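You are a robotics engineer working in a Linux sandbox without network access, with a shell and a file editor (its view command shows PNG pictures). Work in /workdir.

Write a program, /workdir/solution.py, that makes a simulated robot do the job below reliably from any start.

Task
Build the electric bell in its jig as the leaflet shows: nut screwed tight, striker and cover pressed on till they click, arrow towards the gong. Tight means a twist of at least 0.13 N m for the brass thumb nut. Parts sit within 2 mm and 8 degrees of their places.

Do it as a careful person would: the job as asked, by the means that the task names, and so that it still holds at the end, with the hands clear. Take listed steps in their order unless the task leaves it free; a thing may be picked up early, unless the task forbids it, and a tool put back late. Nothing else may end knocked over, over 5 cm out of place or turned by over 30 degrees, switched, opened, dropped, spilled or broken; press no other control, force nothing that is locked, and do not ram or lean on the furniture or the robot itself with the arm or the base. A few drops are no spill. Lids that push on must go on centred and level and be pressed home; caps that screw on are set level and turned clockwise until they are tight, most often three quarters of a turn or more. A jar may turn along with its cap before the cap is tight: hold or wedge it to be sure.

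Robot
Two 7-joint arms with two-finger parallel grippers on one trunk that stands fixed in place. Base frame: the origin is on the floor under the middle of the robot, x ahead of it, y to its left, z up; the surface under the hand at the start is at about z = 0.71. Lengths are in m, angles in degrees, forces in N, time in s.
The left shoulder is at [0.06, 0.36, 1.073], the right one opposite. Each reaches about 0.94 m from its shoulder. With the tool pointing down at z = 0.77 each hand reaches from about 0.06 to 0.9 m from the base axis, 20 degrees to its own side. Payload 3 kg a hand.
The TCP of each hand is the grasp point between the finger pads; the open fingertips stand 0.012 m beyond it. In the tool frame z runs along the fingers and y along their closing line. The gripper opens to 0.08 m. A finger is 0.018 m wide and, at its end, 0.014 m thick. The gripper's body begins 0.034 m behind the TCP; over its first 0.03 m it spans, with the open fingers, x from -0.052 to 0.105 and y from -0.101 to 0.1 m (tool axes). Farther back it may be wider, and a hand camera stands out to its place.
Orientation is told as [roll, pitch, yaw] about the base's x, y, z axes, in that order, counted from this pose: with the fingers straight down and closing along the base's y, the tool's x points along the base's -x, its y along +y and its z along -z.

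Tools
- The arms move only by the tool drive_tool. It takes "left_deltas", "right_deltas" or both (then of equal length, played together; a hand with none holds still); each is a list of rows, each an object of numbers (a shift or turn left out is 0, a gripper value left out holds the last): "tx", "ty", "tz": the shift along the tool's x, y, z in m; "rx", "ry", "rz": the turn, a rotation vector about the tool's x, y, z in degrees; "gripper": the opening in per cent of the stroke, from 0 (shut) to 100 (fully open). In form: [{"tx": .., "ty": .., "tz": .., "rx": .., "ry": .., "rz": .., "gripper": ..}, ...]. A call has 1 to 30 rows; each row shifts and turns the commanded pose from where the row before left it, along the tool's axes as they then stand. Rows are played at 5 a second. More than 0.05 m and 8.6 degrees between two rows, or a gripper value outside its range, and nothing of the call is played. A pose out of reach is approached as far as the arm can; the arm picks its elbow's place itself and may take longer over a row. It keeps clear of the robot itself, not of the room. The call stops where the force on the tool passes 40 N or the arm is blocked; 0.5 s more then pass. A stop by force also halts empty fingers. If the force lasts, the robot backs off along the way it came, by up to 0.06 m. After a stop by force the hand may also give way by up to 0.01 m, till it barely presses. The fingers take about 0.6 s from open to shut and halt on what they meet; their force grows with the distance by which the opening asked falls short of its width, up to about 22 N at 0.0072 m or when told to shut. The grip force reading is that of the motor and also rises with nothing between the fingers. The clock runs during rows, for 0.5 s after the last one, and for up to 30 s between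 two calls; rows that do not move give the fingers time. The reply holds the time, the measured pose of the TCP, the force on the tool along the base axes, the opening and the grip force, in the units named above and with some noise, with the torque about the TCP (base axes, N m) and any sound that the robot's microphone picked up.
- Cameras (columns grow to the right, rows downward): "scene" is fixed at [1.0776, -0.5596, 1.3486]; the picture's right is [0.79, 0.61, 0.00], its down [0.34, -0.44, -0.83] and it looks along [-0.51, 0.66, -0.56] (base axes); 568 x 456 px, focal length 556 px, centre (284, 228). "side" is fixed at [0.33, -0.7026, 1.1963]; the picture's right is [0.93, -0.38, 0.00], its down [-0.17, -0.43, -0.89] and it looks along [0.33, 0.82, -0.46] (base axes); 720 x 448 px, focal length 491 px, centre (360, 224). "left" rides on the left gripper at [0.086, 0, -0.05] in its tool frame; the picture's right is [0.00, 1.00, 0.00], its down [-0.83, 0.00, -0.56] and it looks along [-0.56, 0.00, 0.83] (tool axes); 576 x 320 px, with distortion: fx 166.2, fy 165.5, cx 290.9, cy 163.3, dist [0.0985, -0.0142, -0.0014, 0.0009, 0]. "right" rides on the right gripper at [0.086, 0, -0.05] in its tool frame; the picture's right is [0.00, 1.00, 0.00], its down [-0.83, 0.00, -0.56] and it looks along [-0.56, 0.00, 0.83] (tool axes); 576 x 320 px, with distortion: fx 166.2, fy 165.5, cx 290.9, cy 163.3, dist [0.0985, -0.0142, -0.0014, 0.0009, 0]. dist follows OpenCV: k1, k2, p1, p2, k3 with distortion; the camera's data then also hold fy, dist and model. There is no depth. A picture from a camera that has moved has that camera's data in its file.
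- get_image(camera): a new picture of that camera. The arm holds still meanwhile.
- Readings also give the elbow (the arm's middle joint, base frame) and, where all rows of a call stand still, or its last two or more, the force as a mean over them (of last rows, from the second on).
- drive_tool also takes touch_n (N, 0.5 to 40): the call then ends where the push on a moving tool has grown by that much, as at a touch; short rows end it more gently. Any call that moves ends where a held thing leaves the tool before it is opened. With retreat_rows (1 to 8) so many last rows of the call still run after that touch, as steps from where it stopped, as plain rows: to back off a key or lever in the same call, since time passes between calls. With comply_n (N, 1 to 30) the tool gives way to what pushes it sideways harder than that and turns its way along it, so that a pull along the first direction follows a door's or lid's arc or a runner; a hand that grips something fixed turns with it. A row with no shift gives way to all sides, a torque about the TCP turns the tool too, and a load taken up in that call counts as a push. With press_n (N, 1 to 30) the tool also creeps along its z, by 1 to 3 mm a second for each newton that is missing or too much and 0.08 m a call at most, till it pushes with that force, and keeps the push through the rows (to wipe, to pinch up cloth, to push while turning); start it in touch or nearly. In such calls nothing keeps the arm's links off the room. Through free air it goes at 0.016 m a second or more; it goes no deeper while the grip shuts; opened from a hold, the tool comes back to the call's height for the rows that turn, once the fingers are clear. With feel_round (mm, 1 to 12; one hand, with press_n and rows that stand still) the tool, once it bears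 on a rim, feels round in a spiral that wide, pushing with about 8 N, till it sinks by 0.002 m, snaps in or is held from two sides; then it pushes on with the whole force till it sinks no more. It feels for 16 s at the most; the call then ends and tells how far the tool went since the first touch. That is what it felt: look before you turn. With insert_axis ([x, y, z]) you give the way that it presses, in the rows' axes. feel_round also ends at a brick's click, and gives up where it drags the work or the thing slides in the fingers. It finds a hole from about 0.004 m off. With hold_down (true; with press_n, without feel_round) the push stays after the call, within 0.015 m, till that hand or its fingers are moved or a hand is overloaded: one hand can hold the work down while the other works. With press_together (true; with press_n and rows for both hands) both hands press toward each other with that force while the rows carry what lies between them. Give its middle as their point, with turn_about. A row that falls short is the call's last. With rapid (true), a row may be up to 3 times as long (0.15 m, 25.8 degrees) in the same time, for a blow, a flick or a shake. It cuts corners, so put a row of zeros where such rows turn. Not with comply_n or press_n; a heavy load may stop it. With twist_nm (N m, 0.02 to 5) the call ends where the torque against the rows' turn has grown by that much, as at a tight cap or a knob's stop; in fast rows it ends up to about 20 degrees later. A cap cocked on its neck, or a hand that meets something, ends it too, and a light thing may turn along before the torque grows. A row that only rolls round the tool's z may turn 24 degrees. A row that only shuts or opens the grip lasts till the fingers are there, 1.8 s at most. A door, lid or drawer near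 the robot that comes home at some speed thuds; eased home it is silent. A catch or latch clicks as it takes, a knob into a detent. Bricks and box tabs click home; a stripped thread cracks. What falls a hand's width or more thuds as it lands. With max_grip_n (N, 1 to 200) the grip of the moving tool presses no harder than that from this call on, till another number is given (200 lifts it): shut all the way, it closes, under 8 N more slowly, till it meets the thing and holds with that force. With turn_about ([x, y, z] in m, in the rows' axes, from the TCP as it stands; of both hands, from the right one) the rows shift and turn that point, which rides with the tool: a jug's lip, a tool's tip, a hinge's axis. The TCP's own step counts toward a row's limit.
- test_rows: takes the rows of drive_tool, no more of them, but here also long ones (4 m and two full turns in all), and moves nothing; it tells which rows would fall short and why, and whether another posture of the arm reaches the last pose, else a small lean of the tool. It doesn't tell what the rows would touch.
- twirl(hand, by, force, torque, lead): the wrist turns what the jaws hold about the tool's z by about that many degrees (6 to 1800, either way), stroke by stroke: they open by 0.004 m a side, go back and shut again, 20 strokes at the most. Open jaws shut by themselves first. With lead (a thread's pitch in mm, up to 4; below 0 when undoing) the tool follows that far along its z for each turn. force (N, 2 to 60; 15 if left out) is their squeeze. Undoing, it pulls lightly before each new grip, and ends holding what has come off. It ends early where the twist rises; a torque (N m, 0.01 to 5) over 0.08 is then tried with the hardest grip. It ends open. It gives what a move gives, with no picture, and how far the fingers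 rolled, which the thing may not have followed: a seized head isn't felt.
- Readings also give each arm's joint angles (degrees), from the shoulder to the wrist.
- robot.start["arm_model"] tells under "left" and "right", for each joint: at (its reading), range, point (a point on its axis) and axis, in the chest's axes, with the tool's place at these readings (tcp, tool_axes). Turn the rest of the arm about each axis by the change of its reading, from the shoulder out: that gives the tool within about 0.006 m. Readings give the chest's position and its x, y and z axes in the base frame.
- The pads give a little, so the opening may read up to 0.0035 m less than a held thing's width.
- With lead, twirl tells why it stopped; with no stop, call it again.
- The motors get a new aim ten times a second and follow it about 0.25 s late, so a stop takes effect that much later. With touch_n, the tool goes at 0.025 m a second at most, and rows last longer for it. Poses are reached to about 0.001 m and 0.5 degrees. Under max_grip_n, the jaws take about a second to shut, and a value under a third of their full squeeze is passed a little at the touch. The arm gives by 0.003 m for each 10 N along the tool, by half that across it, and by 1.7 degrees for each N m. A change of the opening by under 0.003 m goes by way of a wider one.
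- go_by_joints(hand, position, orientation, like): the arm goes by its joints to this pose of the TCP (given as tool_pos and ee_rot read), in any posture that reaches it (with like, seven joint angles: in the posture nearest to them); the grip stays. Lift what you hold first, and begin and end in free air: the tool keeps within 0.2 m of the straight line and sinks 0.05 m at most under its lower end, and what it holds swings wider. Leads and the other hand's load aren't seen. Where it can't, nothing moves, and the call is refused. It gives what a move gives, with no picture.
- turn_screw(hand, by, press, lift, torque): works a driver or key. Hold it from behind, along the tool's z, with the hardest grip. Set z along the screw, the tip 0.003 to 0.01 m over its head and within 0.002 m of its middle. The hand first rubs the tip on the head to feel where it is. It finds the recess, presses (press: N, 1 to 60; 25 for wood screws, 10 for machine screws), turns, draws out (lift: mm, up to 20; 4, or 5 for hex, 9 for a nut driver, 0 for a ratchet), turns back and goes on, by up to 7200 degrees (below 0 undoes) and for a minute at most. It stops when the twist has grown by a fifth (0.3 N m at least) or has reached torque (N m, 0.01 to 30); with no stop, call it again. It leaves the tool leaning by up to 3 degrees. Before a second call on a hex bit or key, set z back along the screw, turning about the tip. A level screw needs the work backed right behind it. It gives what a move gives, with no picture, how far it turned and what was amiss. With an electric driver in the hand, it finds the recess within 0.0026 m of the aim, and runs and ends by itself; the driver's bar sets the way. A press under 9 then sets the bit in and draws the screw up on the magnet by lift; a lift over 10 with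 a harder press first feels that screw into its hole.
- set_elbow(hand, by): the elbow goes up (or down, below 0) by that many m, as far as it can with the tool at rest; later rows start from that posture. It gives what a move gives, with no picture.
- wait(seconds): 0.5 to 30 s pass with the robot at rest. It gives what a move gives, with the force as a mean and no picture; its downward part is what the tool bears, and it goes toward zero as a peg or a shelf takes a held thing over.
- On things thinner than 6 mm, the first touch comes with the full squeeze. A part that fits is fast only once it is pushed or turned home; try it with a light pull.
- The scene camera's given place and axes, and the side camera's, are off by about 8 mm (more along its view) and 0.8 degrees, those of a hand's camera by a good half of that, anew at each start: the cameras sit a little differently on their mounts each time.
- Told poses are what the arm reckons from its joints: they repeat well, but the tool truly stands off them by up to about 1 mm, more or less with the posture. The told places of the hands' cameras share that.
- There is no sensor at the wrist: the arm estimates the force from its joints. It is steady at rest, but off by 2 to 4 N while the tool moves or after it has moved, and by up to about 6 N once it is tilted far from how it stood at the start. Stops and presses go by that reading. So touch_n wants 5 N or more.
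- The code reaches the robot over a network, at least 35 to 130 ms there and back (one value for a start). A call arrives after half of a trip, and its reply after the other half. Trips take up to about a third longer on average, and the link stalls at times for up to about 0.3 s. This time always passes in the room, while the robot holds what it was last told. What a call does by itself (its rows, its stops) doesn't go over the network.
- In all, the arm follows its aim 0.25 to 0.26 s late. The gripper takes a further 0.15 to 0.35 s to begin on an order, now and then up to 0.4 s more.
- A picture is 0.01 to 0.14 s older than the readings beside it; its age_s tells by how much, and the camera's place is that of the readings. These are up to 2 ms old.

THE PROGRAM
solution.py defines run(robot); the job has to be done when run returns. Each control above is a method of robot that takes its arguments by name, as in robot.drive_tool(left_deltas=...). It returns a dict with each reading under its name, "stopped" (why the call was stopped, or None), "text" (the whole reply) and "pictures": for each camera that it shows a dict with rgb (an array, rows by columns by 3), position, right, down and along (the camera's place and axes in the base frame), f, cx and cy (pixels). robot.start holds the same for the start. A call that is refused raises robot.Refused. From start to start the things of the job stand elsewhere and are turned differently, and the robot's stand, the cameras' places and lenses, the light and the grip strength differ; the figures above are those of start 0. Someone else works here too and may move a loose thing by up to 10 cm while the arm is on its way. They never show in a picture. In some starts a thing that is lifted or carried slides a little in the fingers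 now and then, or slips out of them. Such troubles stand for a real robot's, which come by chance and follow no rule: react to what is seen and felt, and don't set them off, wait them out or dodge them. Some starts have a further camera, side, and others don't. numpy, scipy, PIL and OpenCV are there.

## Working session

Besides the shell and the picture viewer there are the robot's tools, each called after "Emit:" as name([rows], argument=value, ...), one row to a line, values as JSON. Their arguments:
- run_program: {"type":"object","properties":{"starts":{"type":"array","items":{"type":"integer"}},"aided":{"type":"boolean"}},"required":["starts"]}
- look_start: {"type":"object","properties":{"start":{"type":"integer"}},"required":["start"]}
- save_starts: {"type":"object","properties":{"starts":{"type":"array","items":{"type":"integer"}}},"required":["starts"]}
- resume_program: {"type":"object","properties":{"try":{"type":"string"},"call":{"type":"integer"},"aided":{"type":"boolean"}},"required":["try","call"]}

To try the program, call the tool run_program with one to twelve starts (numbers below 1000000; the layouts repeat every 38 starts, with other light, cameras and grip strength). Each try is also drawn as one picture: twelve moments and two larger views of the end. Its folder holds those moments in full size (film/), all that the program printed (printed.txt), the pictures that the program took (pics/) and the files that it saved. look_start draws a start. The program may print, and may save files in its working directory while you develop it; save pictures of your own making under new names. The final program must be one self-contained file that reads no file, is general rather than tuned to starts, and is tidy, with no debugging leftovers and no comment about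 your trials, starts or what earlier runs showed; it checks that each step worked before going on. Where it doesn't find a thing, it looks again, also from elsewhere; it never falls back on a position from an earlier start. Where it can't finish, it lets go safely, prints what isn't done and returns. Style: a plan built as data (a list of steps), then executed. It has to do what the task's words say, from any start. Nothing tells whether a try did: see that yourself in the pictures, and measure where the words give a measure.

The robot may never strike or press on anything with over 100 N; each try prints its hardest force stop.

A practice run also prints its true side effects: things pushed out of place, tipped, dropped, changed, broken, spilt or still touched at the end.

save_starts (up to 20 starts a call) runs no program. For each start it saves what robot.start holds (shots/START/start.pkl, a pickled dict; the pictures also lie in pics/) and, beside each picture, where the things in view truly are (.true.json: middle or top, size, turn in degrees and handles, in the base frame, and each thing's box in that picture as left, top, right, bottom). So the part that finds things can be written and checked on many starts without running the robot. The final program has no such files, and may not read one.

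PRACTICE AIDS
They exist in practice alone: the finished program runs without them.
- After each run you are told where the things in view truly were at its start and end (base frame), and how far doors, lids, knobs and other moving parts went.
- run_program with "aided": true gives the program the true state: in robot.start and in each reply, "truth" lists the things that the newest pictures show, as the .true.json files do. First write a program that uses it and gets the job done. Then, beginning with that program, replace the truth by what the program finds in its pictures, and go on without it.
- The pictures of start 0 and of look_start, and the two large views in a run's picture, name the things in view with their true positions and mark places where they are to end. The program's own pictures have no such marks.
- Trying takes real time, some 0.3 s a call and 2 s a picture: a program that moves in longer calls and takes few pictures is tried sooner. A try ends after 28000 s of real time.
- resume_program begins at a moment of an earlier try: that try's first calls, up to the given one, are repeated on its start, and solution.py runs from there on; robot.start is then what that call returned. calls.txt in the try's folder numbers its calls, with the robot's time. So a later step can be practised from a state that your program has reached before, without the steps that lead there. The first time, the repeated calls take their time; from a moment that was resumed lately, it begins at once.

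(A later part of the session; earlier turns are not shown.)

Emit:
run_program(starts=[40,43,46,51,57,59,62,67,71], aided=true)

```text
start 40: the program ran to its end; ended at 806 s after 352 calls; force stops 0; side effects: none; picture: runs/020_start40/film.png
truly, at the start (base frame, m): iron yoke middle [0.52, 0.241, 0.724], turned 162.0 degrees; bell coil middle [0.548, 0.08, 0.734], turned 131.0 degrees; bell coil middle [0.689, 0.312, 0.734], turned 24.0 degrees; white gong spacer middle [0.769, -0.022, 0.719], turned 156.0 degrees; chrome gong middle [0.557, -0.208, 0.718], turned 96.0 degrees; brass thumb nut middle [0.565, -0.111, 0.732], turned -132.0 degrees; bell striker middle [0.75, 0.228, 0.725], turned 118.0 degrees; red bell cover middle [0.733, 0.119, 0.748], turned 84.0 degrees; bell leaflet middle [0.625, 0.568, 0.843], turned -90.0 degrees; wound coil middle [0.998, -0.126, 0.937], turned -90.0 degrees; black bell base middle [0.635, 0.073, 0.747], turned -90.0 degrees; tape strip length middle [0.922, -0.028, 0.8], turned to -0.1 degrees (shut 0.0, open 110.0); started masking tape roll middle [0.826, -0.066, 0.714], turned -90.0 degrees; wound coil middle [0.998, -0.026, 0.937], turned -90.0 degrees; bell board middle [0.635, 0.073, 0.724], turned -90.0 degrees; wound coil middle [0.998, -0.226, 0.937], turned -90.0 degrees
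truly, at the end (base frame, m): iron yoke middle [0.635, 0.101, 0.747], turned 90.0 degrees; bell coil middle [0.65, 0.101, 0.75], turned 90.0 degrees; bell coil middle [0.62, 0.101, 0.75], turned -90.0 degrees; white gong spacer middle [0.636, 0.037, 0.742], turned 93.0 degrees; chrome gong middle [0.636, 0.037, 0.744], turned 126.0 degrees; brass thumb nut middle [0.635, 0.036, 0.759], turned -144.0 degrees; bell striker middle [0.636, 0.094, 0.764], turned -90.0 degrees; red bell cover middle [0.636, 0.111, 0.757], turned -90.0 degrees; taped coil middle [0.19, 0.86, 0.757], turned 18.0 degrees; taped coil middle [0.14, 0.85, 0.757], turned -80.0 degrees; taped coil middle [0.155, 0.895, 0.757], turned -56.0 degrees
truly, parts that move: tape strip length turns from 0 (shut) to 110 (open) degrees: -0.1 at the start, -0.1 to -0.1 on the way, -0.1 at the end; tape strip end turns from 0 (shut) to 110 (open) degrees: -0 at the start, -0 to -0 on the way, -0 at the end; tape strip end turns from 0 (shut) to 110 (open) degrees: -0 at the start, -0 to -0 on the way, -0 at the end; tape strip end turns from 0 (shut) to 110 (open) degrees: -0 at the start, -0 to -0 on the way, -0 at the end; tape strip length turns from 0 (shut) to 110 (open) degrees: -0.1 at the start, -0.1 to -0.1 on the way, -0.1 at the end; tape strip length turns from 0 (shut) to 110 (open) degrees: -0.1 at the start, -0.1 to -0.1 on the way, -0.1 at the end; tape strip end turns from 0 (shut) to 110 (open) degrees: -0 at the start, -0 to -0 on the way, -0 at the end; tape strip length turns from 0 (shut) to 110 (open) degrees: -0.1 at the start, -0.1 to -0.1 on the way, -0.1 at the end
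The bell is built.
real 1750 cpu 196 MB 303

start 43: the program ran to its end; ended at 1164 s after 504 calls; force stops 0; side effects: none; picture: runs/020_start43/film.png
truly, at the start (base frame, m): iron yoke middle [0.403, -0.03, 0.739], turned -28.0 degrees; bell coil middle [0.619, 0.107, 0.719], turned -32.0 degrees; bell coil middle [0.359, 0.115, 0.723], turned 74.0 degrees; white gong spacer middle [0.595, -0.009, 0.719], turned 131.0 degrees; chrome gong middle [0.616, -0.129, 0.723], turned 170.0 degrees; brass thumb nut middle [0.471, -0.285, 0.72], turned -1.0 degrees; bell striker middle [0.566, 0.19, 0.726], turned -13.0 degrees; red bell cover middle [0.607, -0.242, 0.743], turned 99.0 degrees; wound coil middle [0.848, 0.174, 0.937], turned -90.0 degrees; turret clamp lever middle [0.872, 0.27, 0.914], turned to -0.0 degrees (shut 0.0, open 55.0); wound coil middle [0.848, -0.126, 0.937], turned -90.0 degrees; wound coil middle [0.848, -0.226, 0.937], turned -90.0 degrees; brown scrap box middle [0.753, 0.356, 0.78], turned -86.0 degrees; black bell base middle [0.485, -0.027, 0.747], turned -90.0 degrees; started masking tape roll middle [0.676, -0.166, 0.714], turned -90.0 degrees; wound coil middle [0.848, 0.074, 0.937], turned -90.0 degrees
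truly, at the end (base frame, m): iron yoke middle [0.483, 0.001, 0.747], turned -89.0 degrees; bell coil middle [0.497, 0.001, 0.75], turned -90.0 degrees; bell coil middle [0.468, 0.001, 0.75], turned -90.0 degrees; white gong spacer middle [0.483, -0.064, 0.742], turned 37.0 degrees; chrome gong middle [0.483, -0.064, 0.744], turned -107.0 degrees; brass thumb nut middle [0.483, -0.064, 0.759], turned -97.0 degrees; bell striker middle [0.483, -0.006, 0.764], turned -90.0 degrees; red bell cover middle [0.483, 0.011, 0.757], turned -90.0 degrees; taped coil middle [0.13, 0.76, 0.757], turned -43.0 degrees; taped coil middle [0.085, 0.755, 0.757], turned 57.0 degrees; bell leaflet middle [0.489, 0.453, 0.843], turned -93.0 degrees
truly, parts that move: turret clamp lever turns from 0 (shut) to 55 (open) degrees: -0 at the start, -0 to -0 on the way, -0 at the end; tape strip end turns from 0 (shut) to 110 (open) degrees: -0 at the start, -0 to -0 on the way, -0 at the end; tape strip length turns from 0 (shut) to 110 (open) degrees: -0.1 at the start, -0.1 to -0.1 on the way, -0.1 at the end; turret handle turns from 0 (shut) to 180 (open) degrees: 0 at the start, 0 to 0 on the way, 0 at the end; tape strip end turns from 0 (shut) to 110 (open) degrees: -0 at the start, -0 to -0 on the way, -0 at the end; tape strip end turns from 0 (shut) to 110 (open) degrees: -0 at the start, -0 to -0 on the way, -0 at the end; tape strip length turns from 0 (shut) to 110 (open) degrees: -0.1 at the start, -0.1 to -0.1 on the way, -0.1 at the end; tape strip length turns from 0 (shut) to 110 (open) degrees: -0.1 at the start, -0.1 to -0.1 on the way, -0.1 at the end
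The bell is built.
real 2384 cpu 294 MB 313

start 46: the program ran to its end; ended at 901 s after 403 calls; force stops 0; side effects: none; picture: runs/020_start46/film.png
truly, at the start (base frame, m): iron yoke middle [0.359, 0.15, 0.739], turned 110.0 degrees; bell coil middle [0.315, 0.257, 0.722], turned -86.0 degrees; bell coil middle [0.529, 0.157, 0.734], turned 83.0 degrees; white gong spacer middle [0.362, 0.089, 0.734], turned 95.0 degrees; chrome gong middle [0.45, -0.121, 0.733], turned -134.0 degrees; brass thumb nut middle [0.519, -0.027, 0.732], turned -113.0 degrees; bell striker middle [0.483, 0.23, 0.737], turned 151.0 degrees; red bell cover middle [0.56, 0.066, 0.743], turned 139.0 degrees; brown scrap box middle [0.703, 0.406, 0.78], turned -86.0 degrees; tape strip middle [0.707, 0.213, 0.8], turned -86.0 degrees; wound coil middle [0.798, 0.224, 0.937], turned -90.0 degrees; turret clamp lever middle [0.822, 0.32, 0.914], turned to -0.0 degrees (shut 0.0, open 55.0); tape strip length middle [0.719, 0.214, 0.8], turned to -0.1 degrees (shut 0.0, open 110.0); tape strip middle [0.709, 0.199, 0.8], turned -86.0 degrees; tape strip length middle [0.731, 0.215, 0.8], turned to 0.1 degrees (shut 0.0, open 110.0); tape strip length middle [0.721, 0.199, 0.8], turned to -0.1 degrees (shut 0.0, open 110.0)
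truly, at the end (base frame, m): iron yoke middle [0.435, 0.052, 0.747], turned 90.0 degrees; bell coil middle [0.421, 0.052, 0.75], turned -90.0 degrees; bell coil middle [0.45, 0.052, 0.75], turned 90.0 degrees; white gong spacer middle [0.435, -0.013, 0.742], turned -178.0 degrees; chrome gong middle [0.435, -0.012, 0.744], turned -122.0 degrees; brass thumb nut middle [0.435, -0.013, 0.759], turned -173.0 degrees; bell striker middle [0.435, 0.045, 0.764], turned -90.0 degrees; red bell cover middle [0.435, 0.062, 0.757], turned -89.0 degrees; bell leaflet middle [0.43, 0.511, 0.843], turned -87.0 degrees
truly, parts that move: turret clamp lever turns from 0 (shut) to 55 (open) degrees: -0 at the start, -0 to -0 on the way, -0 at the end; tape strip length turns from 0 (shut) to 110 (open) degrees: -0.1 at the start, -0.1 to -0.1 on the way, -0.1 at the end; tape strip length turns from 0 (shut) to 110 (open) degrees: 0.1 at the start, 0.1 to 0.1 on the way, 0.1 at the end; tape strip length turns from 0 (shut) to 110 (open) degrees: -0.1 at the start, -0.1 to -0.1 on the way, -0.1 at the end; tape strip length turns from 0 (shut) to 110 (open) degrees: -0.1 at the start, -0.1 to 0.1 on the way, -0.1 at the end; tape strip length turns from 0 (shut) to 110 (open) degrees: -0.1 at the start, -0.1 to -0.1 on the way, -0.1 at the end; tape strip length turns from 0 (shut) to 110 (open) degrees: 0.1 at the start, 0.1 to 0.1 on the way, 0.1 at the end; tape strip length turns from 0 (shut) to 110 (open) degrees: -0.1 at the start, -0.1 to -0.1 on the way, -0.1 at the end
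The bell is built.
real 1960 cpu 219 MB 309

start 51: the program ran to its end; ended at 925 s after 408 calls; force stops 0; side effects: none; picture: runs/020_start51/film.png
truly, at the start (base frame, m): iron yoke middle [0.622, -0.114, 0.724], turned -53.0 degrees; bell coil middle [0.365, 0.135, 0.719], turned -47.0 degrees; bell coil middle [0.37, -0.158, 0.726], turned 41.0 degrees; white gong spacer middle [0.435, -0.233, 0.734], turned -14.0 degrees; chrome gong middle [0.524, -0.156, 0.733], turned 122.0 degrees; brass thumb nut middle [0.399, -0.295, 0.717], turned -16.0 degrees; bell striker middle [0.519, 0.191, 0.735], turned -99.0 degrees; red bell cover middle [0.556, -0.292, 0.745], turned -180.0 degrees; wound coil middle [0.848, 0.174, 0.937], turned -90.0 degrees; turret clamp lever middle [0.872, 0.27, 0.914], turned to -0.0 degrees (shut 0.0, open 55.0); tape strip middle [0.757, 0.163, 0.8], turned -86.0 degrees; tape strip length middle [0.769, 0.164, 0.8], turned to -0.1 degrees (shut 0.0, open 110.0); tape strip middle [0.759, 0.149, 0.8], turned -86.0 degrees; tape strip length middle [0.781, 0.165, 0.8], turned to 0.1 degrees (shut 0.0, open 110.0); tape strip length middle [0.771, 0.149, 0.8], turned to -0.1 degrees (shut 0.0, open 110.0); tape strip middle [0.76, 0.134, 0.8], turned -86.0 degrees
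truly, at the end (base frame, m): iron yoke middle [0.484, 0.002, 0.747], turned -90.0 degrees; bell coil middle [0.499, 0.003, 0.75], turned -90.0 degrees; bell coil middle [0.469, 0.003, 0.75], turned -90.0 degrees; white gong spacer middle [0.484, -0.062, 0.742], turned 167.0 degrees; chrome gong middle [0.484, -0.062, 0.744], turned 163.0 degrees; brass thumb nut middle [0.485, -0.063, 0.759], turned 77.0 degrees; bell striker middle [0.485, -0.005, 0.764], turned -90.0 degrees; red bell cover middle [0.485, 0.012, 0.757], turned -90.0 degrees; taped coil middle [0.13, 0.76, 0.757], turned -43.0 degrees; taped coil middle [0.085, 0.755, 0.757], turned 57.0 degrees; bell leaflet middle [0.482, 0.465, 0.843], turned -89.0 degrees; taped coil middle [0.105, 0.795, 0.757], turned -36.0 degrees
truly, parts that move: turret clamp lever turns from 0 (shut) to 55 (open) degrees: -0 at the start, -0 to -0 on the way, -0 at the end; tape strip length turns from 0 (shut) to 110 (open) degrees: -0.1 at the start, -0.1 to -0.1 on the way, -0.1 at the end; tape strip length turns from 0 (shut) to 110 (open) degrees: 0.1 at the start, 0.1 to 0.1 on the way, 0.1 at the end; tape strip length turns from 0 (shut) to 110 (open) degrees: -0.1 at the start, -0.1 to -0.1 on the way, -0.1 at the end; tape strip length turns from 0 (shut) to 110 (open) degrees: -0.1 at the start, -0.1 to -0.1 on the way, -0.1 at the end; tape strip length turns from 0 (shut) to 110 (open) degrees: -0.1 at the start, -0.1 to -0.1 on the way, -0.1 at the end; tape strip length turns from 0 (shut) to 110 (open) degrees: 0.1 at the start, 0.1 to 0.1 on the way, 0.1 at the end; tape strip length turns from 0 (shut) to 110 (open) degrees: 0.1 at the start, 0.1 to 0.1 on the way, 0.1 at the end
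The bell is built.
real 2039 cpu 227 MB 309

start 57: the program ran to its end; ended at 987 s after 430 calls; force stops 0; side effects: none; picture: runs/020_start57/film.png
truly, at the start (base frame, m): iron yoke middle [0.473, 0.012, 0.735], turned -114.0 degrees; bell coil middle [0.757, -0.11, 0.723], turned 38.0 degrees; bell coil middle [0.618, 0.272, 0.734], turned -95.0 degrees; white gong spacer middle [0.579, -0.294, 0.719], turned 11.0 degrees; chrome gong middle [0.677, -0.281, 0.718], turned -15.0 degrees; brass thumb nut middle [0.546, -0.136, 0.732], turned 104.0 degrees; bell striker middle [0.714, 0.163, 0.716], turned 100.0 degrees; red bell cover middle [0.71, -0.021, 0.743], turned 144.0 degrees; tape strip middle [0.86, -0.079, 0.8], turned -87.0 degrees; tape strip middle [0.859, -0.063, 0.8], turned -87.0 degrees; wound coil middle [0.948, -0.176, 0.937], turned -90.0 degrees; tape strip middle [0.86, -0.05, 0.8], turned -86.0 degrees; black bell base middle [0.585, 0.023, 0.747], turned -90.0 degrees; wound coil middle [0.948, -0.076, 0.937], turned -90.0 degrees; bell board middle [0.585, 0.023, 0.724], turned -90.0 degrees; started masking tape roll middle [0.813, -0.129, 0.714], turned -103.0 degrees
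truly, at the end (base frame, m): iron yoke middle [0.585, 0.052, 0.747], turned -90.0 degrees; bell coil middle [0.571, 0.052, 0.75], turned -90.0 degrees; bell coil middle [0.6, 0.052, 0.75], turned 90.0 degrees; white gong spacer middle [0.586, -0.013, 0.742], turned 16.0 degrees; chrome gong middle [0.586, -0.013, 0.744], turned -18.0 degrees; brass thumb nut middle [0.585, -0.013, 0.759], turned 50.0 degrees; bell striker middle [0.585, 0.045, 0.764], turned -91.0 degrees; red bell cover middle [0.585, 0.062, 0.757], turned -90.0 degrees; taped coil middle [0.23, 0.81, 0.757], turned -43.0 degrees; taped coil middle [0.185, 0.805, 0.757], turned 57.0 degrees; taped coil middle [0.14, 0.81, 0.757], turned 18.0 degrees; taped coil middle [0.205, 0.845, 0.757], turned -36.0 degrees; taped coil middle [0.09, 0.8, 0.757], turned -80.0 degrees; taped coil middle [0.16, 0.85, 0.757], turned -73.0 degrees
truly, parts that move: tape strip length turns from 0 (shut) to 110 (open) degrees: 0.1 at the start, 0.1 to 0.1 on the way, 0.1 at the end; tape strip length turns from 0 (shut) to 110 (open) degrees: 0 at the start, 0 to 0 on the way, 0 at the end; tape strip length turns from 0 (shut) to 110 (open) degrees: 0 at the start, -0.1 to 0.1 on the way, -0.1 at the end; tape strip length turns from 0 (shut) to 110 (open) degrees: -0.1 at the start, -0.1 to -0.1 on the way, -0.1 at the end; tape strip length turns from 0 (shut) to 110 (open) degrees: -0.1 at the start, -0.1 to -0.1 on the way, -0.1 at the end; tape strip length turns from 0 (shut) to 110 (open) degrees: -0.1 at the start, -0.1 to -0.1 on the way, -0.1 at the end; tape strip length turns from 0 (shut) to 110 (open) degrees: -0.1 at the start, -0.1 to -0.1 on the way, -0.1 at the end; turret clamp lever turns from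 0 (shut) to 55 (open) degrees: -0 at the start, -0 to -0 on the way, -0 at the end
coil: no clear way for the left hand
The bell is built.
real 2007 cpu 258 MB 320

start 59: the program ran to its end; ended at 795 s after 369 calls; force stops 0; side effects: none; picture: runs/020_start59/film.png
truly, at the start (base frame, m): iron yoke middle [0.45, 0.155, 0.739], turned 179.0 degrees; bell coil middle [0.658, 0.146, 0.719], turned 136.0 degrees; bell coil middle [0.582, 0.138, 0.734], turned -87.0 degrees; white gong spacer middle [0.59, -0.209, 0.734], turned 19.0 degrees; chrome gong middle [0.651, -0.044, 0.728], turned -39.0 degrees; brass thumb nut middle [0.621, 0.062, 0.732], turned 157.0 degrees; bell striker middle [0.459, -0.023, 0.731], turned -88.0 degrees; red bell cover middle [0.486, -0.319, 0.733], turned 87.0 degrees; bell leaflet middle [0.531, 0.454, 0.843], turned -90.0 degrees; wound coil middle [0.898, -0.126, 0.937], turned -90.0 degrees; wound coil middle [0.898, -0.226, 0.937], turned -90.0 degrees; wound coil middle [0.898, -0.026, 0.937], turned -90.0 degrees; tape strip middle [0.808, -0.203, 0.8], turned -85.0 degrees; tape strip middle [0.807, -0.225, 0.8], turned -85.0 degrees; tape strip length middle [0.82, -0.202, 0.8], turned to -0.1 degrees (shut 0.0, open 110.0); tape strip length middle [0.82, -0.224, 0.8], turned to -0.1 degrees (shut 0.0, open 110.0)
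truly, at the end (base frame, m): iron yoke middle [0.535, 0.002, 0.747], turned -90.0 degrees; bell coil middle [0.55, 0.003, 0.75], turned 91.0 degrees; bell coil middle [0.52, 0.002, 0.75], turned -90.0 degrees; white gong spacer middle [0.536, -0.063, 0.742], turned -18.0 degrees; chrome gong middle [0.536, -0.063, 0.744], turned 57.0 degrees; brass thumb nut middle [0.535, -0.063, 0.759], turned -105.0 degrees; bell striker middle [0.535, -0.005, 0.764], turned -90.0 degrees; red bell cover middle [0.535, 0.012, 0.757], turned -90.0 degrees; taped coil middle [0.18, 0.76, 0.757], turned -43.0 degrees; taped coil middle [0.135, 0.755, 0.757], turned 57.0 degrees; taped coil middle [0.155, 0.795, 0.757], turned -36.0 degrees; taped coil middle [0.09, 0.76, 0.757], turned 18.0 degrees; taped coil middle [0.11, 0.8, 0.757], turned -73.0 degrees; taped coil middle [0.04, 0.75, 0.757], turned -80.0 degrees; taped coil middle [0.055, 0.795, 0.757], turned -56.0 degrees; taped coil middle [0.08, 0.84, 0.757], turned 41.0 degrees
truly, parts that move: tape strip length turns from 0 (shut) to 110 (open) degrees: -0.1 at the start, -0.1 to -0.1 on the way, -0.1 at the end; tape strip length turns from 0 (shut) to 110 (open) degrees: -0.1 at the start, -0.1 to -0.1 on the way, -0.1 at the end; tape strip length turns from 0 (shut) to 110 (open) degrees: 0.1 at the start, 0.1 to 0.1 on the way, 0.1 at the end; tape strip length turns from 0 (shut) to 110 (open) degrees: 0 at the start, 0 to 0 on the way, 0 at the end; tape strip length turns from 0 (shut) to 110 (open) degrees: -0.1 at the start, -0.1 to 0 on the way, -0.1 at the end; tape strip length turns from 0 (shut) to 110 (open) degrees: 0.1 at the start, 0.1 to 0.1 on the way, 0.1 at the end; turret clamp lever turns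 from 0 (shut) to 55 (open) degrees: -0 at the start, -0 to -0 on the way, -0 at the end; tape strip length turns from 0 (shut) to 110 (open) degrees: -0.1 at the start, -0.1 to -0.1 on the way, -0.1 at the end
nut: stopped in row 8 (right hand): the held thing left the tool; the commanded pose is now the measured one
nut: the nut is not in its seat
The bell is built.
real 1729 cpu 182 MB 303

start 62: the program ran to its end; ended at 1038 s after 454 calls; force stops 0; side effects: none; picture: runs/020_start62/film.png
truly, at the start (base frame, m): iron yoke middle [0.621, 0.196, 0.724], turned 144.0 degrees; bell coil middle [0.367, 0.279, 0.719], turned -171.0 degrees; bell coil middle [0.367, 0.322, 0.719], turned -77.0 degrees; white gong spacer middle [0.508, -0.211, 0.719], turned -23.0 degrees; chrome gong middle [0.379, -0.044, 0.731], turned 101.0 degrees; brass thumb nut middle [0.361, 0.124, 0.717], turned -35.0 degrees; bell striker middle [0.579, 0.074, 0.725], turned -5.0 degrees; red bell cover middle [0.434, -0.189, 0.746], turned 158.0 degrees; tape strip middle [0.757, -0.125, 0.8], turned -85.0 degrees; tape strip middle [0.758, -0.103, 0.8], turned -85.0 degrees; tape strip length middle [0.77, -0.124, 0.8], turned to -0.1 degrees (shut 0.0, open 110.0); tape strip length middle [0.77, -0.102, 0.8], turned to -0.1 degrees (shut 0.0, open 110.0); tape strip length middle [0.782, -0.123, 0.8], turned to 0.1 degrees (shut 0.0, open 110.0); wound coil middle [0.848, -0.126, 0.937], turned -90.0 degrees; tape strip length middle [0.782, -0.101, 0.8], turned to 0.1 degrees (shut 0.0, open 110.0); tape strip length middle [0.794, -0.122, 0.8], turned to 0.0 degrees (shut 0.0, open 110.0)
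truly, at the end (base frame, m): iron yoke middle [0.485, 0.101, 0.747], turned 90.0 degrees; bell coil middle [0.499, 0.101, 0.75], turned 90.0 degrees; bell coil middle [0.469, 0.102, 0.75], turned 90.0 degrees; white gong spacer middle [0.485, 0.037, 0.742], turned 115.0 degrees; chrome gong middle [0.485, 0.036, 0.744], turned -16.0 degrees; brass thumb nut middle [0.485, 0.037, 0.759], turned 148.0 degrees; bell striker middle [0.485, 0.095, 0.764], turned -90.0 degrees; red bell cover middle [0.485, 0.112, 0.757], turned -90.0 degrees; bell leaflet middle [0.487, 0.566, 0.843], turned -91.0 degrees; taped coil middle [0.13, 0.86, 0.757], turned -43.0 degrees; taped coil middle [0.085, 0.855, 0.757], turned 57.0 degrees
truly, parts that move: tape strip length turns from 0 (shut) to 110 (open) degrees: -0.1 at the start, -0.1 to -0.1 on the way, -0.1 at the end; tape strip length turns from 0 (shut) to 110 (open) degrees: -0.1 at the start, -0.1 to -0.1 on the way, -0.1 at the end; tape strip length turns from 0 (shut) to 110 (open) degrees: 0.1 at the start, 0.1 to 0.1 on the way, 0.1 at the end; tape strip length turns from 0 (shut) to 110 (open) degrees: 0.1 at the start, 0.1 to 0.1 on the way, 0.1 at the end; tape strip length turns from 0 (shut) to 110 (open) degrees: 0 at the start, 0 to 0 on the way, 0 at the end; tape strip length turns from 0 (shut) to 110 (open) degrees: 0.1 at the start, 0.1 to 0.1 on the way, 0.1 at the end; tape strip end turns from 0 (shut) to 110 (open) degrees: -0 at the start, -0 to -0 on the way, -0 at the end; tape strip length turns from 0 (shut) to 110 (open) degrees: 0.1 at the start, -0.1 to 0.1 on the way, 0.1 at the end
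coil: the hand fell short of its aim
coil: stopped in row 6 (right hand): the held thing left the tool; the commanded pose is now the measured one
coil: the coil is not in its seat
The bell is built.
real 2173 cpu 260 MB 302

start 67: the program ran to its end; ended at 998 s after 443 calls; force stops 1, the hardest at 40 N; side effects: none; picture: runs/020_start67/film.png
truly, at the start (base frame, m): iron yoke middle [0.666, 0.051, 0.724], turned -69.0 degrees; bell coil middle [0.548, 0.149, 0.734], turned -69.0 degrees; bell coil middle [0.658, 0.141, 0.722], turned 77.0 degrees; white gong spacer middle [0.517, -0.297, 0.734], turned 177.0 degrees; chrome gong middle [0.446, -0.137, 0.733], turned -18.0 degrees; brass thumb nut middle [0.453, -0.318, 0.732], turned 158.0 degrees; bell striker middle [0.436, -0.034, 0.725], turned -148.0 degrees; red bell cover middle [0.664, -0.31, 0.743], turned 124.0 degrees; bell leaflet middle [0.519, 0.41, 0.843], turned -89.0 degrees; brown scrap box middle [0.803, 0.306, 0.78], turned -86.0 degrees; tape strip middle [0.807, 0.113, 0.8], turned -86.0 degrees; wound coil middle [0.898, 0.124, 0.937], turned -90.0 degrees; broken bobbin middle [0.75, 0.27, 0.723], turned -90.0 degrees; tape strip length middle [0.819, 0.114, 0.8], turned to -0.1 degrees (shut 0.0, open 110.0); tape strip middle [0.809, 0.099, 0.8], turned -86.0 degrees; turret clamp lever middle [0.922, 0.22, 0.914], turned to -0.0 degrees (shut 0.0, open 55.0)
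truly, at the end (base frame, m): iron yoke middle [0.535, -0.047, 0.747], turned -90.0 degrees; bell coil middle [0.55, -0.047, 0.75], turned -89.0 degrees; bell coil middle [0.52, -0.047, 0.75], turned 91.0 degrees; white gong spacer middle [0.536, -0.113, 0.742], turned -105.0 degrees; chrome gong middle [0.536, -0.112, 0.744], turned 28.0 degrees; brass thumb nut middle [0.535, -0.113, 0.759], turned 167.0 degrees; bell striker middle [0.536, -0.055, 0.764], turned -90.0 degrees; red bell cover middle [0.535, -0.038, 0.757], turned -90.0 degrees; taped coil middle [0.135, 0.705, 0.757], turned 57.0 degrees; taped coil middle [0.155, 0.745, 0.757], turned -36.0 degrees; taped coil middle [0.09, 0.71, 0.757], turned 18.0 degrees; taped coil middle [0.11, 0.75, 0.757], turned -73.0 degrees; taped coil middle [0.04, 0.7, 0.757], turned -80.0 degrees; taped coil middle [0.055, 0.745, 0.757], turned -56.0 degrees; taped coil middle [0.08, 0.79, 0.757], turned 41.0 degrees
truly, parts that move: tape strip length turns from 0 (shut) to 110 (open) degrees: -0.1 at the start, -0.1 to -0.1 on the way, -0.1 at the end; turret clamp lever turns from 0 (shut) to 55 (open) degrees: -0 at the start, -0 to -0 on the way, -0 at the end; tape strip length turns from 0 (shut) to 110 (open) degrees: -0.1 at the start, -0.1 to -0.1 on the way, -0.1 at the end; tape strip length turns from 0 (shut) to 110 (open) degrees: -0.1 at the start, -0.1 to -0.1 on the way, -0.1 at the end; tape strip length turns from 0 (shut) to 110 (open) degrees: 0.1 at the start, 0.1 to 0.1 on the way, 0.1 at the end; tape strip length turns from 0 (shut) to 110 (open) degrees: -0.1 at the start, -0.1 to -0.1 on the way, -0.1 at the end; tape strip length turns from 0 (shut) to 110 (open) degrees: -0.1 at the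 start, -0.1 to -0.1 on the way, -0.1 at the end; tape strip length turns from 0 (shut) to 110 (open) degrees: -0.1 at the start, -0.1 to -0.1 on the way, -0.1 at the end
coil: stopped in row 1 (right hand): the held thing left the tool; the commanded pose is now the measured one
nut: stopped in row 8 (right hand): the held thing left the tool; the commanded pose is now the measured one
nut: stopped in row 6 (right hand): the held thing left the tool; the commanded pose is now the measured one
The bell is built.
real 2053 cpu 214 MB 311

start 71: the program ran to its end; ended at 839 s after 363 calls; force stops 0; side effects: none; picture: runs/020_start71/film.png
truly, at the start (base frame, m): iron yoke middle [0.723, 0.143, 0.724], turned 64.0 degrees; bell coil middle [0.534, 0.322, 0.734], turned -50.0 degrees; bell coil middle [0.544, 0.248, 0.734], turned 83.0 degrees; white gong spacer middle [0.515, -0.084, 0.734], turned 121.0 degrees; chrome gong middle [0.685, -0.199, 0.726], turned -94.0 degrees; brass thumb nut middle [0.643, -0.096, 0.732], turned 36.0 degrees; bell striker middle [0.693, 0.298, 0.725], turned 14.0 degrees; red bell cover middle [0.707, -0.035, 0.742], turned -3.0 degrees; black bell base middle [0.585, 0.073, 0.747], turned -90.0 degrees; bell board middle [0.585, 0.073, 0.724], turned -90.0 degrees; bell leaflet middle [0.575, 0.568, 0.843], turned -90.0 degrees; started masking tape roll middle [0.776, -0.066, 0.714], turned -90.0 degrees; tape strip middle [0.86, -0.028, 0.8], turned -87.0 degrees; tape strip middle [0.857, -0.125, 0.8], turned -85.0 degrees; tape strip middle [0.859, -0.013, 0.8], turned -87.0 degrees; tape strip middle [0.86, 0.001, 0.8], turned -86.0 degrees
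truly, at the end (base frame, m): iron yoke middle [0.585, 0.102, 0.747], turned 90.0 degrees; bell coil middle [0.6, 0.103, 0.75], turned 90.0 degrees; bell coil middle [0.57, 0.102, 0.75], turned -90.0 degrees; white gong spacer middle [0.585, 0.037, 0.742], turned -136.0 degrees; chrome gong middle [0.585, 0.037, 0.744], turned 70.0 degrees; brass thumb nut middle [0.585, 0.037, 0.759], turned -14.0 degrees; bell striker middle [0.585, 0.095, 0.764], turned -90.0 degrees; red bell cover middle [0.585, 0.112, 0.757], turned -90.0 degrees; taped coil middle [0.23, 0.86, 0.757], turned -43.0 degrees; taped coil middle [0.185, 0.855, 0.757], turned 57.0 degrees; taped coil middle [0.14, 0.86, 0.757], turned 18.0 degrees; taped coil middle [0.205, 0.895, 0.757], turned -36.0 degrees; taped coil middle [0.09, 0.85, 0.757], turned -80.0 degrees; bell leaflet middle [0.575, 0.568, 0.843], turned -90.0 degrees
truly, parts that move: tape strip length turns from 0 (shut) to 110 (open) degrees: -0.1 at the start, -0.1 to -0.1 on the way, -0.1 at the end; tape strip length turns from 0 (shut) to 110 (open) degrees: -0.1 at the start, -0.1 to -0.1 on the way, -0.1 at the end; tape strip length turns from 0 (shut) to 110 (open) degrees: -0.1 at the start, -0.1 to -0.1 on the way, -0.1 at the end; tape strip length turns from 0 (shut) to 110 (open) degrees: -0.1 at the start, -0.1 to -0.1 on the way, -0.1 at the end; tape strip length turns from 0 (shut) to 110 (open) degrees: -0.1 at the start, -0.1 to -0.1 on the way, -0.1 at the end; tape strip length turns from 0 (shut) to 110 (open) degrees: -0 at the start, -0 to -0 on the way, -0 at the end; tape strip length turns from 0 (shut) to 110 (open) degrees: 0.1 at the start, 0.1 to 0.1 on the way, 0.1 at the end; tape strip length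 turns from 0 (shut) to 110 (open) degrees: -0 at the start, -0 to -0 on the way, -0 at the end
The bell is built.
real 1804 cpu 170 MB 304
```

```bash
cd /workdir; grep -n -i "40 N\|force on the tool passed\|passed\|blocked" runs/020_start67/log.txt | cut -c1-400 | head; echo; grep -n "SETBACK" runs/020_start*/log.txt | cut -c1-200
```

```text
268:   #217 t483 r drive n15 g- {'touch_n': 7} -> [ 60.3  -89.31  12.87] F[ 0. -0. -2.] w71.8 gf0 j[23 28  4] right joints allow a turn about the tool's z of: [180.0, -240.0] | stops so far: 1, the hardest at 40 N | stopped in row 15 (right hand): the force on the tool passed its limit at 40 N (the readings are from after the stop); the commanded pose is now the measured one
269:   #218 t485 r drive n1 g0  -> [ 60.5  -89.31  12.67] F[ 0. -0. -2.] w57.0 gf36 j[23 28  4] right joints allow a turn about the tool's z of: [180.0, -240.0] | stops so far: 1, the hardest at 40 N
270:   #219 t486 r drive n6 g-  -> [ 60.47 -89.2   57.67] F[ 0.  1. -4.] w57.0 gf36 j[20 20  8] right joints allow a turn about the tool's z of: [180.0, -240.0] | stops so far: 1, the hardest at 40 N
271:   #220 t489 r drive n10 g-  -> [36.64  0.47 85.03] F[-1. -0. -1.] w57.0 gf36 j[ 8 26 18] right joints allow a turn about the tool's z of: [220.0, -190.0] | stops so far: 1, the hardest at 40 N
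272:   #221 t492 r drive n1 g- {'touch_n': 12} -> [36.16 -0.05 43.93] F[-0.  0. -1.] w57.0 gf36 j[10 32 15] right joints allow a turn about the tool's z of: [220.0, -190.0] | stops so far: 1, the hardest at 40 N
277:   #224 t495 r drive n2 g-  -> [35.87  0.66 39.33] F[ 1.  0. -2.] w57.0 gf36 j[10 33 15] right joints allow a turn about the tool's z of: [220.0, -190.0] | stops so far: 1, the hardest at 40 N
278:   #225 t499 r drive n16 g- {'touch_n': 8} -> [35.67  0.39 23.93] F[-1. -2.  1.] w57.0 gf36 j[11 35 14] right joints allow a turn about the tool's z of: [220.0, -190.0] | stops so far: 1, the hardest at 40 N
280:   #226 t499 r drive n1 g-  -> [35.57  0.29 23.93] F[-1. -1. -1.] w57.0 gf36 j[11 35 14] right joints allow a turn about the tool's z of: [220.0, -190.0] | stops so far: 1, the hardest at 40 N
281:   #227 t501 r drive n1 g65  -> [35.57  0.39 24.03] F[-0. -1. -1.] w65.1 gf0 j[11 35 14] right joints allow a turn about the tool's z of: [220.0, -190.0] | stops so far: 1, the hardest at 40 N
282:   #228 t502 r drive n6 g-  -> [36.25  0.2  68.73] F[-0.  1. -2.] w65.1 gf0 j[ 8 28 17] right joints allow a turn about the tool's z of: [220.0, -190.0] | stops so far: 1, the hardest at 40 N

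runs/020_start57/log.txt:143:SETBACK no clear way for the left hand
runs/020_start59/log.txt:249:SETBACK stopped in row 8 (right hand): the held thing left the tool; the commanded pose is now the measured one
runs/020_start59/log.txt:258:SETBACK the nut is not in its seat
runs/020_start62/log.txt:85:SETBACK the hand fell short of its aim
runs/020_start62/log.txt:93:SETBACK the hand fell short of its aim
runs/020_start62/log.txt:188:SETBACK stopped in row 6 (right hand): the held thing left the tool; the commanded pose is now the measured one
runs/020_start62/log.txt:197:SETBACK the coil is not in its seat
runs/020_start67/log.txt:144:SETBACK stopped in row 1 (right hand): the held thing left the tool; the commanded pose is now the measured one
runs/020_start67/log.txt:307:SETBACK stopped in row 8 (right hand): the held thing left the tool; the commanded pose is now the measured one
runs/020_start67/log.txt:335:SETBACK stopped in row 6 (right hand): the held thing left the tool; the commanded pose is now the measured one
runs/020_start67/log.txt:356:SETBACK stopped in row 8 (right hand): the held thing left the tool; the commanded pose is now the measured one
```

```bash
cd /workdir && sed -n 250,272p runs/020_start67/log.txt | sed -E 's/(left|right) joints allow a turn about the tool.s z of: \[[^]]*\]( \| )?//' | cut -c1-260; echo ------; sed -n 66,112p runs/020_start62/log.txt | sed -E 's/(left|right) joints allow a turn about the tool.s z of: \[[^]]*\]( \| )?//' | cut -c1-330
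```

```text
   #202 t453 r drive n4 g80  -> [39.83 -3.85 97.62] F[ 0.  0. -0.] w79.5 gf0 j[10 23 16] 
  view 39 right [39.63 -3.95 97.62]
   #205 t459 r drive n21 g80  -> [31.33 -1.25 97.52] F[ 1. -0. -0.] w79.5 gf0 j[34 23 -6] 
  view 40 right [31.13 -1.25 97.52]
  seat fit [0.8] [-0.04  0.52  0.63] [1.36 0.02 0.26] raw [0.12 0.61 1.07]
ADVANCE gong t460 found  (array([ 60.2, -89.3,   9.3]), 0)
  move ('build_in', 'gong', 'right')
   #208 t466 r drive n4 g80  -> [ 56.15 -89.96  90.67] F[-1.  0.  1.] w79.5 gf0 j[37 14 -6] 
  view 41 right [ 56.15 -89.96  90.77]
   #211 t471 r drive n17 g80  -> [ 61.25 -93.96  90.76] F[-1.  0. -2.] w79.5 gf0 j[17 14 12] 
  view 42 right [ 61.25 -93.86  90.96]
  find gong q1.92 seen 17935 [ 60.3 -89.1   9.1] tilt 0 was [ 60.2 -89.3   9.3] False
ADVANCE gong t472 found  (array([ 60.3, -89.1,   9.1]), 0)
  move ('build_in', 'gong', 'right')
  grip cost 2.8 pinch 0 turn 165 lean 0 aside 0 gap 14 width 57.6 z [-0. -0. -1.]
   #214 t478 r drive n2 g72 {'touch_n': 12} -> [ 59.97 -88.5   58.17] F[-0. -0. -1.] w71.8 gf0 j[20 20  8] 
  view 43 right [ 60.17 -88.6   57.87]
  last look [-0.13 -0.07  0.47] [-0.21  0.22  0.38]
   #217 t483 r drive n15 g- {'touch_n': 7} -> [ 60.3  -89.31  12.87] F[ 0. -0. -2.] w71.8 gf0 j[23 28  4] stops so far: 1, the hardest at 40 N | stopped in row 15 (right hand): the force on the tool passed its limit at 40 N (the readings are from after the sto
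   #218 t485 r drive n1 g0  -> [ 60.5  -89.31  12.67] F[ 0. -0. -2.] w57.0 gf36 j[23 28  4] stops so far: 1, the hardest at 40 N
   #219 t486 r drive n6 g-  -> [ 60.47 -89.2   57.67] F[ 0.  1. -4.] w57.0 gf36 j[20 20  8] stops so far: 1, the hardest at 40 N
   #220 t489 r drive n10 g-  -> [36.64  0.47 85.03] F[-1. -0. -1.] w57.0 gf36 j[ 8 26 18] stops so far: 1, the hardest at 40 N
   #221 t492 r drive n1 g- {'touch_n': 12} -> [36.16 -0.05 43.93] F[-0.  0. -1.] w57.0 gf36 j[10 32 15] stops so far: 1, the hardest at 40 N
------
   #57 t124 l drive n6 g-  -> [-29.39  -1.39  74.39] F[ 0. -1. -1.] w53.6 gf0 j[10 23 19] 
ADVANCE yoke t124 found seated (array([-29.1,  -0.1,  23.4]), 0)
   #58 t126 l drive n2 g80  -> [-37.36   1.19 109.28] F[ 1. -3. -1.] w79.5 gf0 j[ 6 18 22] 
  view 14 left [-37.36   1.19 109.28]
   #61 t132 l drive n17 g80  -> [-27.19   7.63 109.21] F[ 2. -2. -0.] w79.5 gf0 j[-12  24  40] 
  straighten [ -12.   24.   40.  135.  -31.   30. -138.] [  31.   18.    0.  136.    0.   26. -160.] sweep 16.0 -14.0
   #62 t134 l go_by n0 g- {'position': [0.49245248410484443, 0.09998865786979458, 0.8335013844317967], 'orientation': [0.10091888554524792, 0.049098686658543, 169.2172550323053], 'like': [31.003138702653676, 17.596794310032806, 0.0117023840475789, 136.4029969200129, 0.20138718819384657, 25.920773310592864, -159.95922376411437]} 
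  view 15 left [-27.19   7.43 109.61]
  seat fit [0.55] [-0.59  0.89  0.55] [0.1  0.91 0.01] raw [-0.72  0.76  1.  ]
  find coil q0.24 seen 1067 [-238.3 -102.8   15.4] tilt 54 was [-249.6 -118.1   -5.2] True
ADVANCE coil t134 found  (array([-206.6, -118.1,   -5.1]), 0)
  move ('shift', 'coil', 'left')
   #65 t147 l drive n7 g80  -> [-211.    -86.48   84.53] F[ 1. -1. -0.] w79.5 gf0 j[16  7 -4] 
   #66 t148 l drive n1 g80 {'touch_n': 12} -> [-210.89  -86.47   80.93] F[-1. -1.  1.] w79.5 gf0 j[16  8 -4] 
  view 16 left [-210.89  -86.57   80.93]
   #69 t156 l drive n30 g80  -> [-222.46 -144.36  384.17] F[ 2. -2. -0.] w79.5 gf0 j[-11 -63  17] 
   #70 t157 l drive n1 g80  -> [-222.35 -146.46  384.56] F[ 1.  0. -2.] w79.5 gf0 j[-12 -64  18] 
   #71 t159 l drive n6 g80  -> [-223.09 -145.41  242.46] F[ 0. -1.  1.] w79.5 gf0 j[-46 -95  66] left hand out of reach, approached as far as the arm can: row 4 (row 4: the arm would meet the robot's body; short by 0.031 m and 0.0 degrees) | 
   #72 t160 l drive n4 g-  -> [-194.1  -120.74  255.48] F[-0.  1. -1.] w79.5 gf0 j[-46 -87  65] 
SETBACK the hand fell short of its aim
ADVANCE coil t160 found  (array([-206.6, -118.1,   -5.1]), 0)
  move ('shift', 'coil', 'left')
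   #73 t169 l drive n5 g80  -> [-222.85 -145.77  384.56] F[ 3. -2. -1.] w79.5 gf0 j[-50 -83  39] 
  straighten [-50. -83.  39. 159.  52.  94. -66.] [  9. -61.   1. 164.   6.  64. -23.] sweep 35.0 0.0
   #74 t172 l go_by n0 g- {'position': [0.34035173694034315, 0.2962985191107554, 1.109684836791978], 'orientation': [0.18712298590451207, -13.590484391604548, -30.86661525041263], 'like': [9.219006196527715, -61.179262492760486, 0.816896934218809, 164.17651112043959, 5.992603765440707, 64.32412135305529, -23.155524957905804]} ->
   #75 t174 l drive n6 g80  -> [-224.98 -146.02  242.06] F[ 3. -3. -1.] w79.5 gf0 j[-47 -96  66] left hand out of reach, approached as far as the arm can: row 4 (row 4: the arm would meet the robot's body; short by 0.031 m and 0.0 degrees) | 
   #76 t176 l drive n5 g-  -> [-195.7  -121.05  255.58] F[-0. -1. -0.] w79.5 gf0 j[-45 -86  65] 
SETBACK the hand fell short of its aim
ADVANCE coil t175 found  (array([-206.6, -118.1,   -5.1]), 0)
  move ('shift', 'coil', 'right')
   #77 t183 l drive n14 g-  -> [ 73.23 113.63 376.47] F[-0.  0. -1.] w79.5 gf0 j[-89 -67  80] 
  straighten [-89. -67.  80.  87.  67. 100.  -0.] [34. 17. -0. 92. -0. 71. 34.] sweep 374.0 -0.0
   #78 t187 l go_by n0 g- {'position': [0.5995450000000001, -0.0004200000000000092, 1.1000349999999999], 'orientation': [0.10499995322200645, -0.0001786782679204642, -0.10499995322200648], 'like': [33.776298599002615, 16.90374310661982, -0.0018358154484654893, 91.69452547994845, -0.11482921634256943, 71.44971087089999, 33.698705
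   #79 t190 l go_by n0 g- {'position': [0.25, 0.62, 1.1], 'orientation': [3.1805546814635168e-15, -1.2722218725854067e-14, 39.99999999999999], 'like': [-53.833709317672955, -43.02210901859329, 0.0021904955228115737, 152.9633994729582, -0.011071298530341578, 70.03798473817761, -13.83555030405756]} -> [-546.7  -237.92  374.63] F[2
   #80 t194 r go_by n0 g- {'position': [0.6, 0.0, 1.1], 'orientation': [0.0, -1.2722218725854067e-14, 0.0], 'like': [33.69156510625743, 16.902636141846976, 8.834999473722334e-05, 91.71656616223007, -0.0044637769681889075, 71.4010973749303, 33.668850037706584]} -> [ 74.56 114.97 375.57] F[ 1.  0. -1.] w80.0 gf0 j[32 17  2] 
   #81 t198 r drive n16 g80  -> [-181.98 -123.04   87.28] F[ 1. -1. -0.] w80.0 gf0 j[45 42 19] 
   #82 t200 r drive n1 g80 {'touch_n': 12} -> [-182.16 -121.52   78.48] F[ 1. -1. -1.] w80.0 gf0 j[45 43 19] 
  view 17 right [-182.16 -121.62   78.38]
   #85 t205 r drive n17 g80  -> [-208.03 -105.87   89.66] F[ 0. -2. -2.] w80.0 gf0 j[59 51  2] 
  view 18 right [-207.73 -105.77   89.26]
  find coil q1.70 seen 8680 [-206.  -117.1   -5.3] tilt 0 was [-206.6 -118.1   -5.1] False
ADVANCE coil t206 found  (array([-206. , -117.1,   -5.3]), 0)
  move ('build_in', 'coil', 'right')
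  grip cost 5.5 pinch 0 turn 180 lean -10 aside 0 gap 5 width 23.8 z [ 0.03 -0.17 -0.98]
   #88 t218 r drive n30 g29  -> [-207.93 -105.86  154.76] F[ 1. -0. -1.] w29.3 gf0 j[40 50 31] 
   #89 t219 r drive n5 g29  -> [-207.23 -106.76  155.16] F[ 1.  1. -1.] w29.3 gf0 j[37 51 35] 
  straighten [  37.   51.   35.   78.  -21.   65. -116.] [  62.   45.    0.   78.    9.   63. -132.] sweep 21.0 -19.0
```

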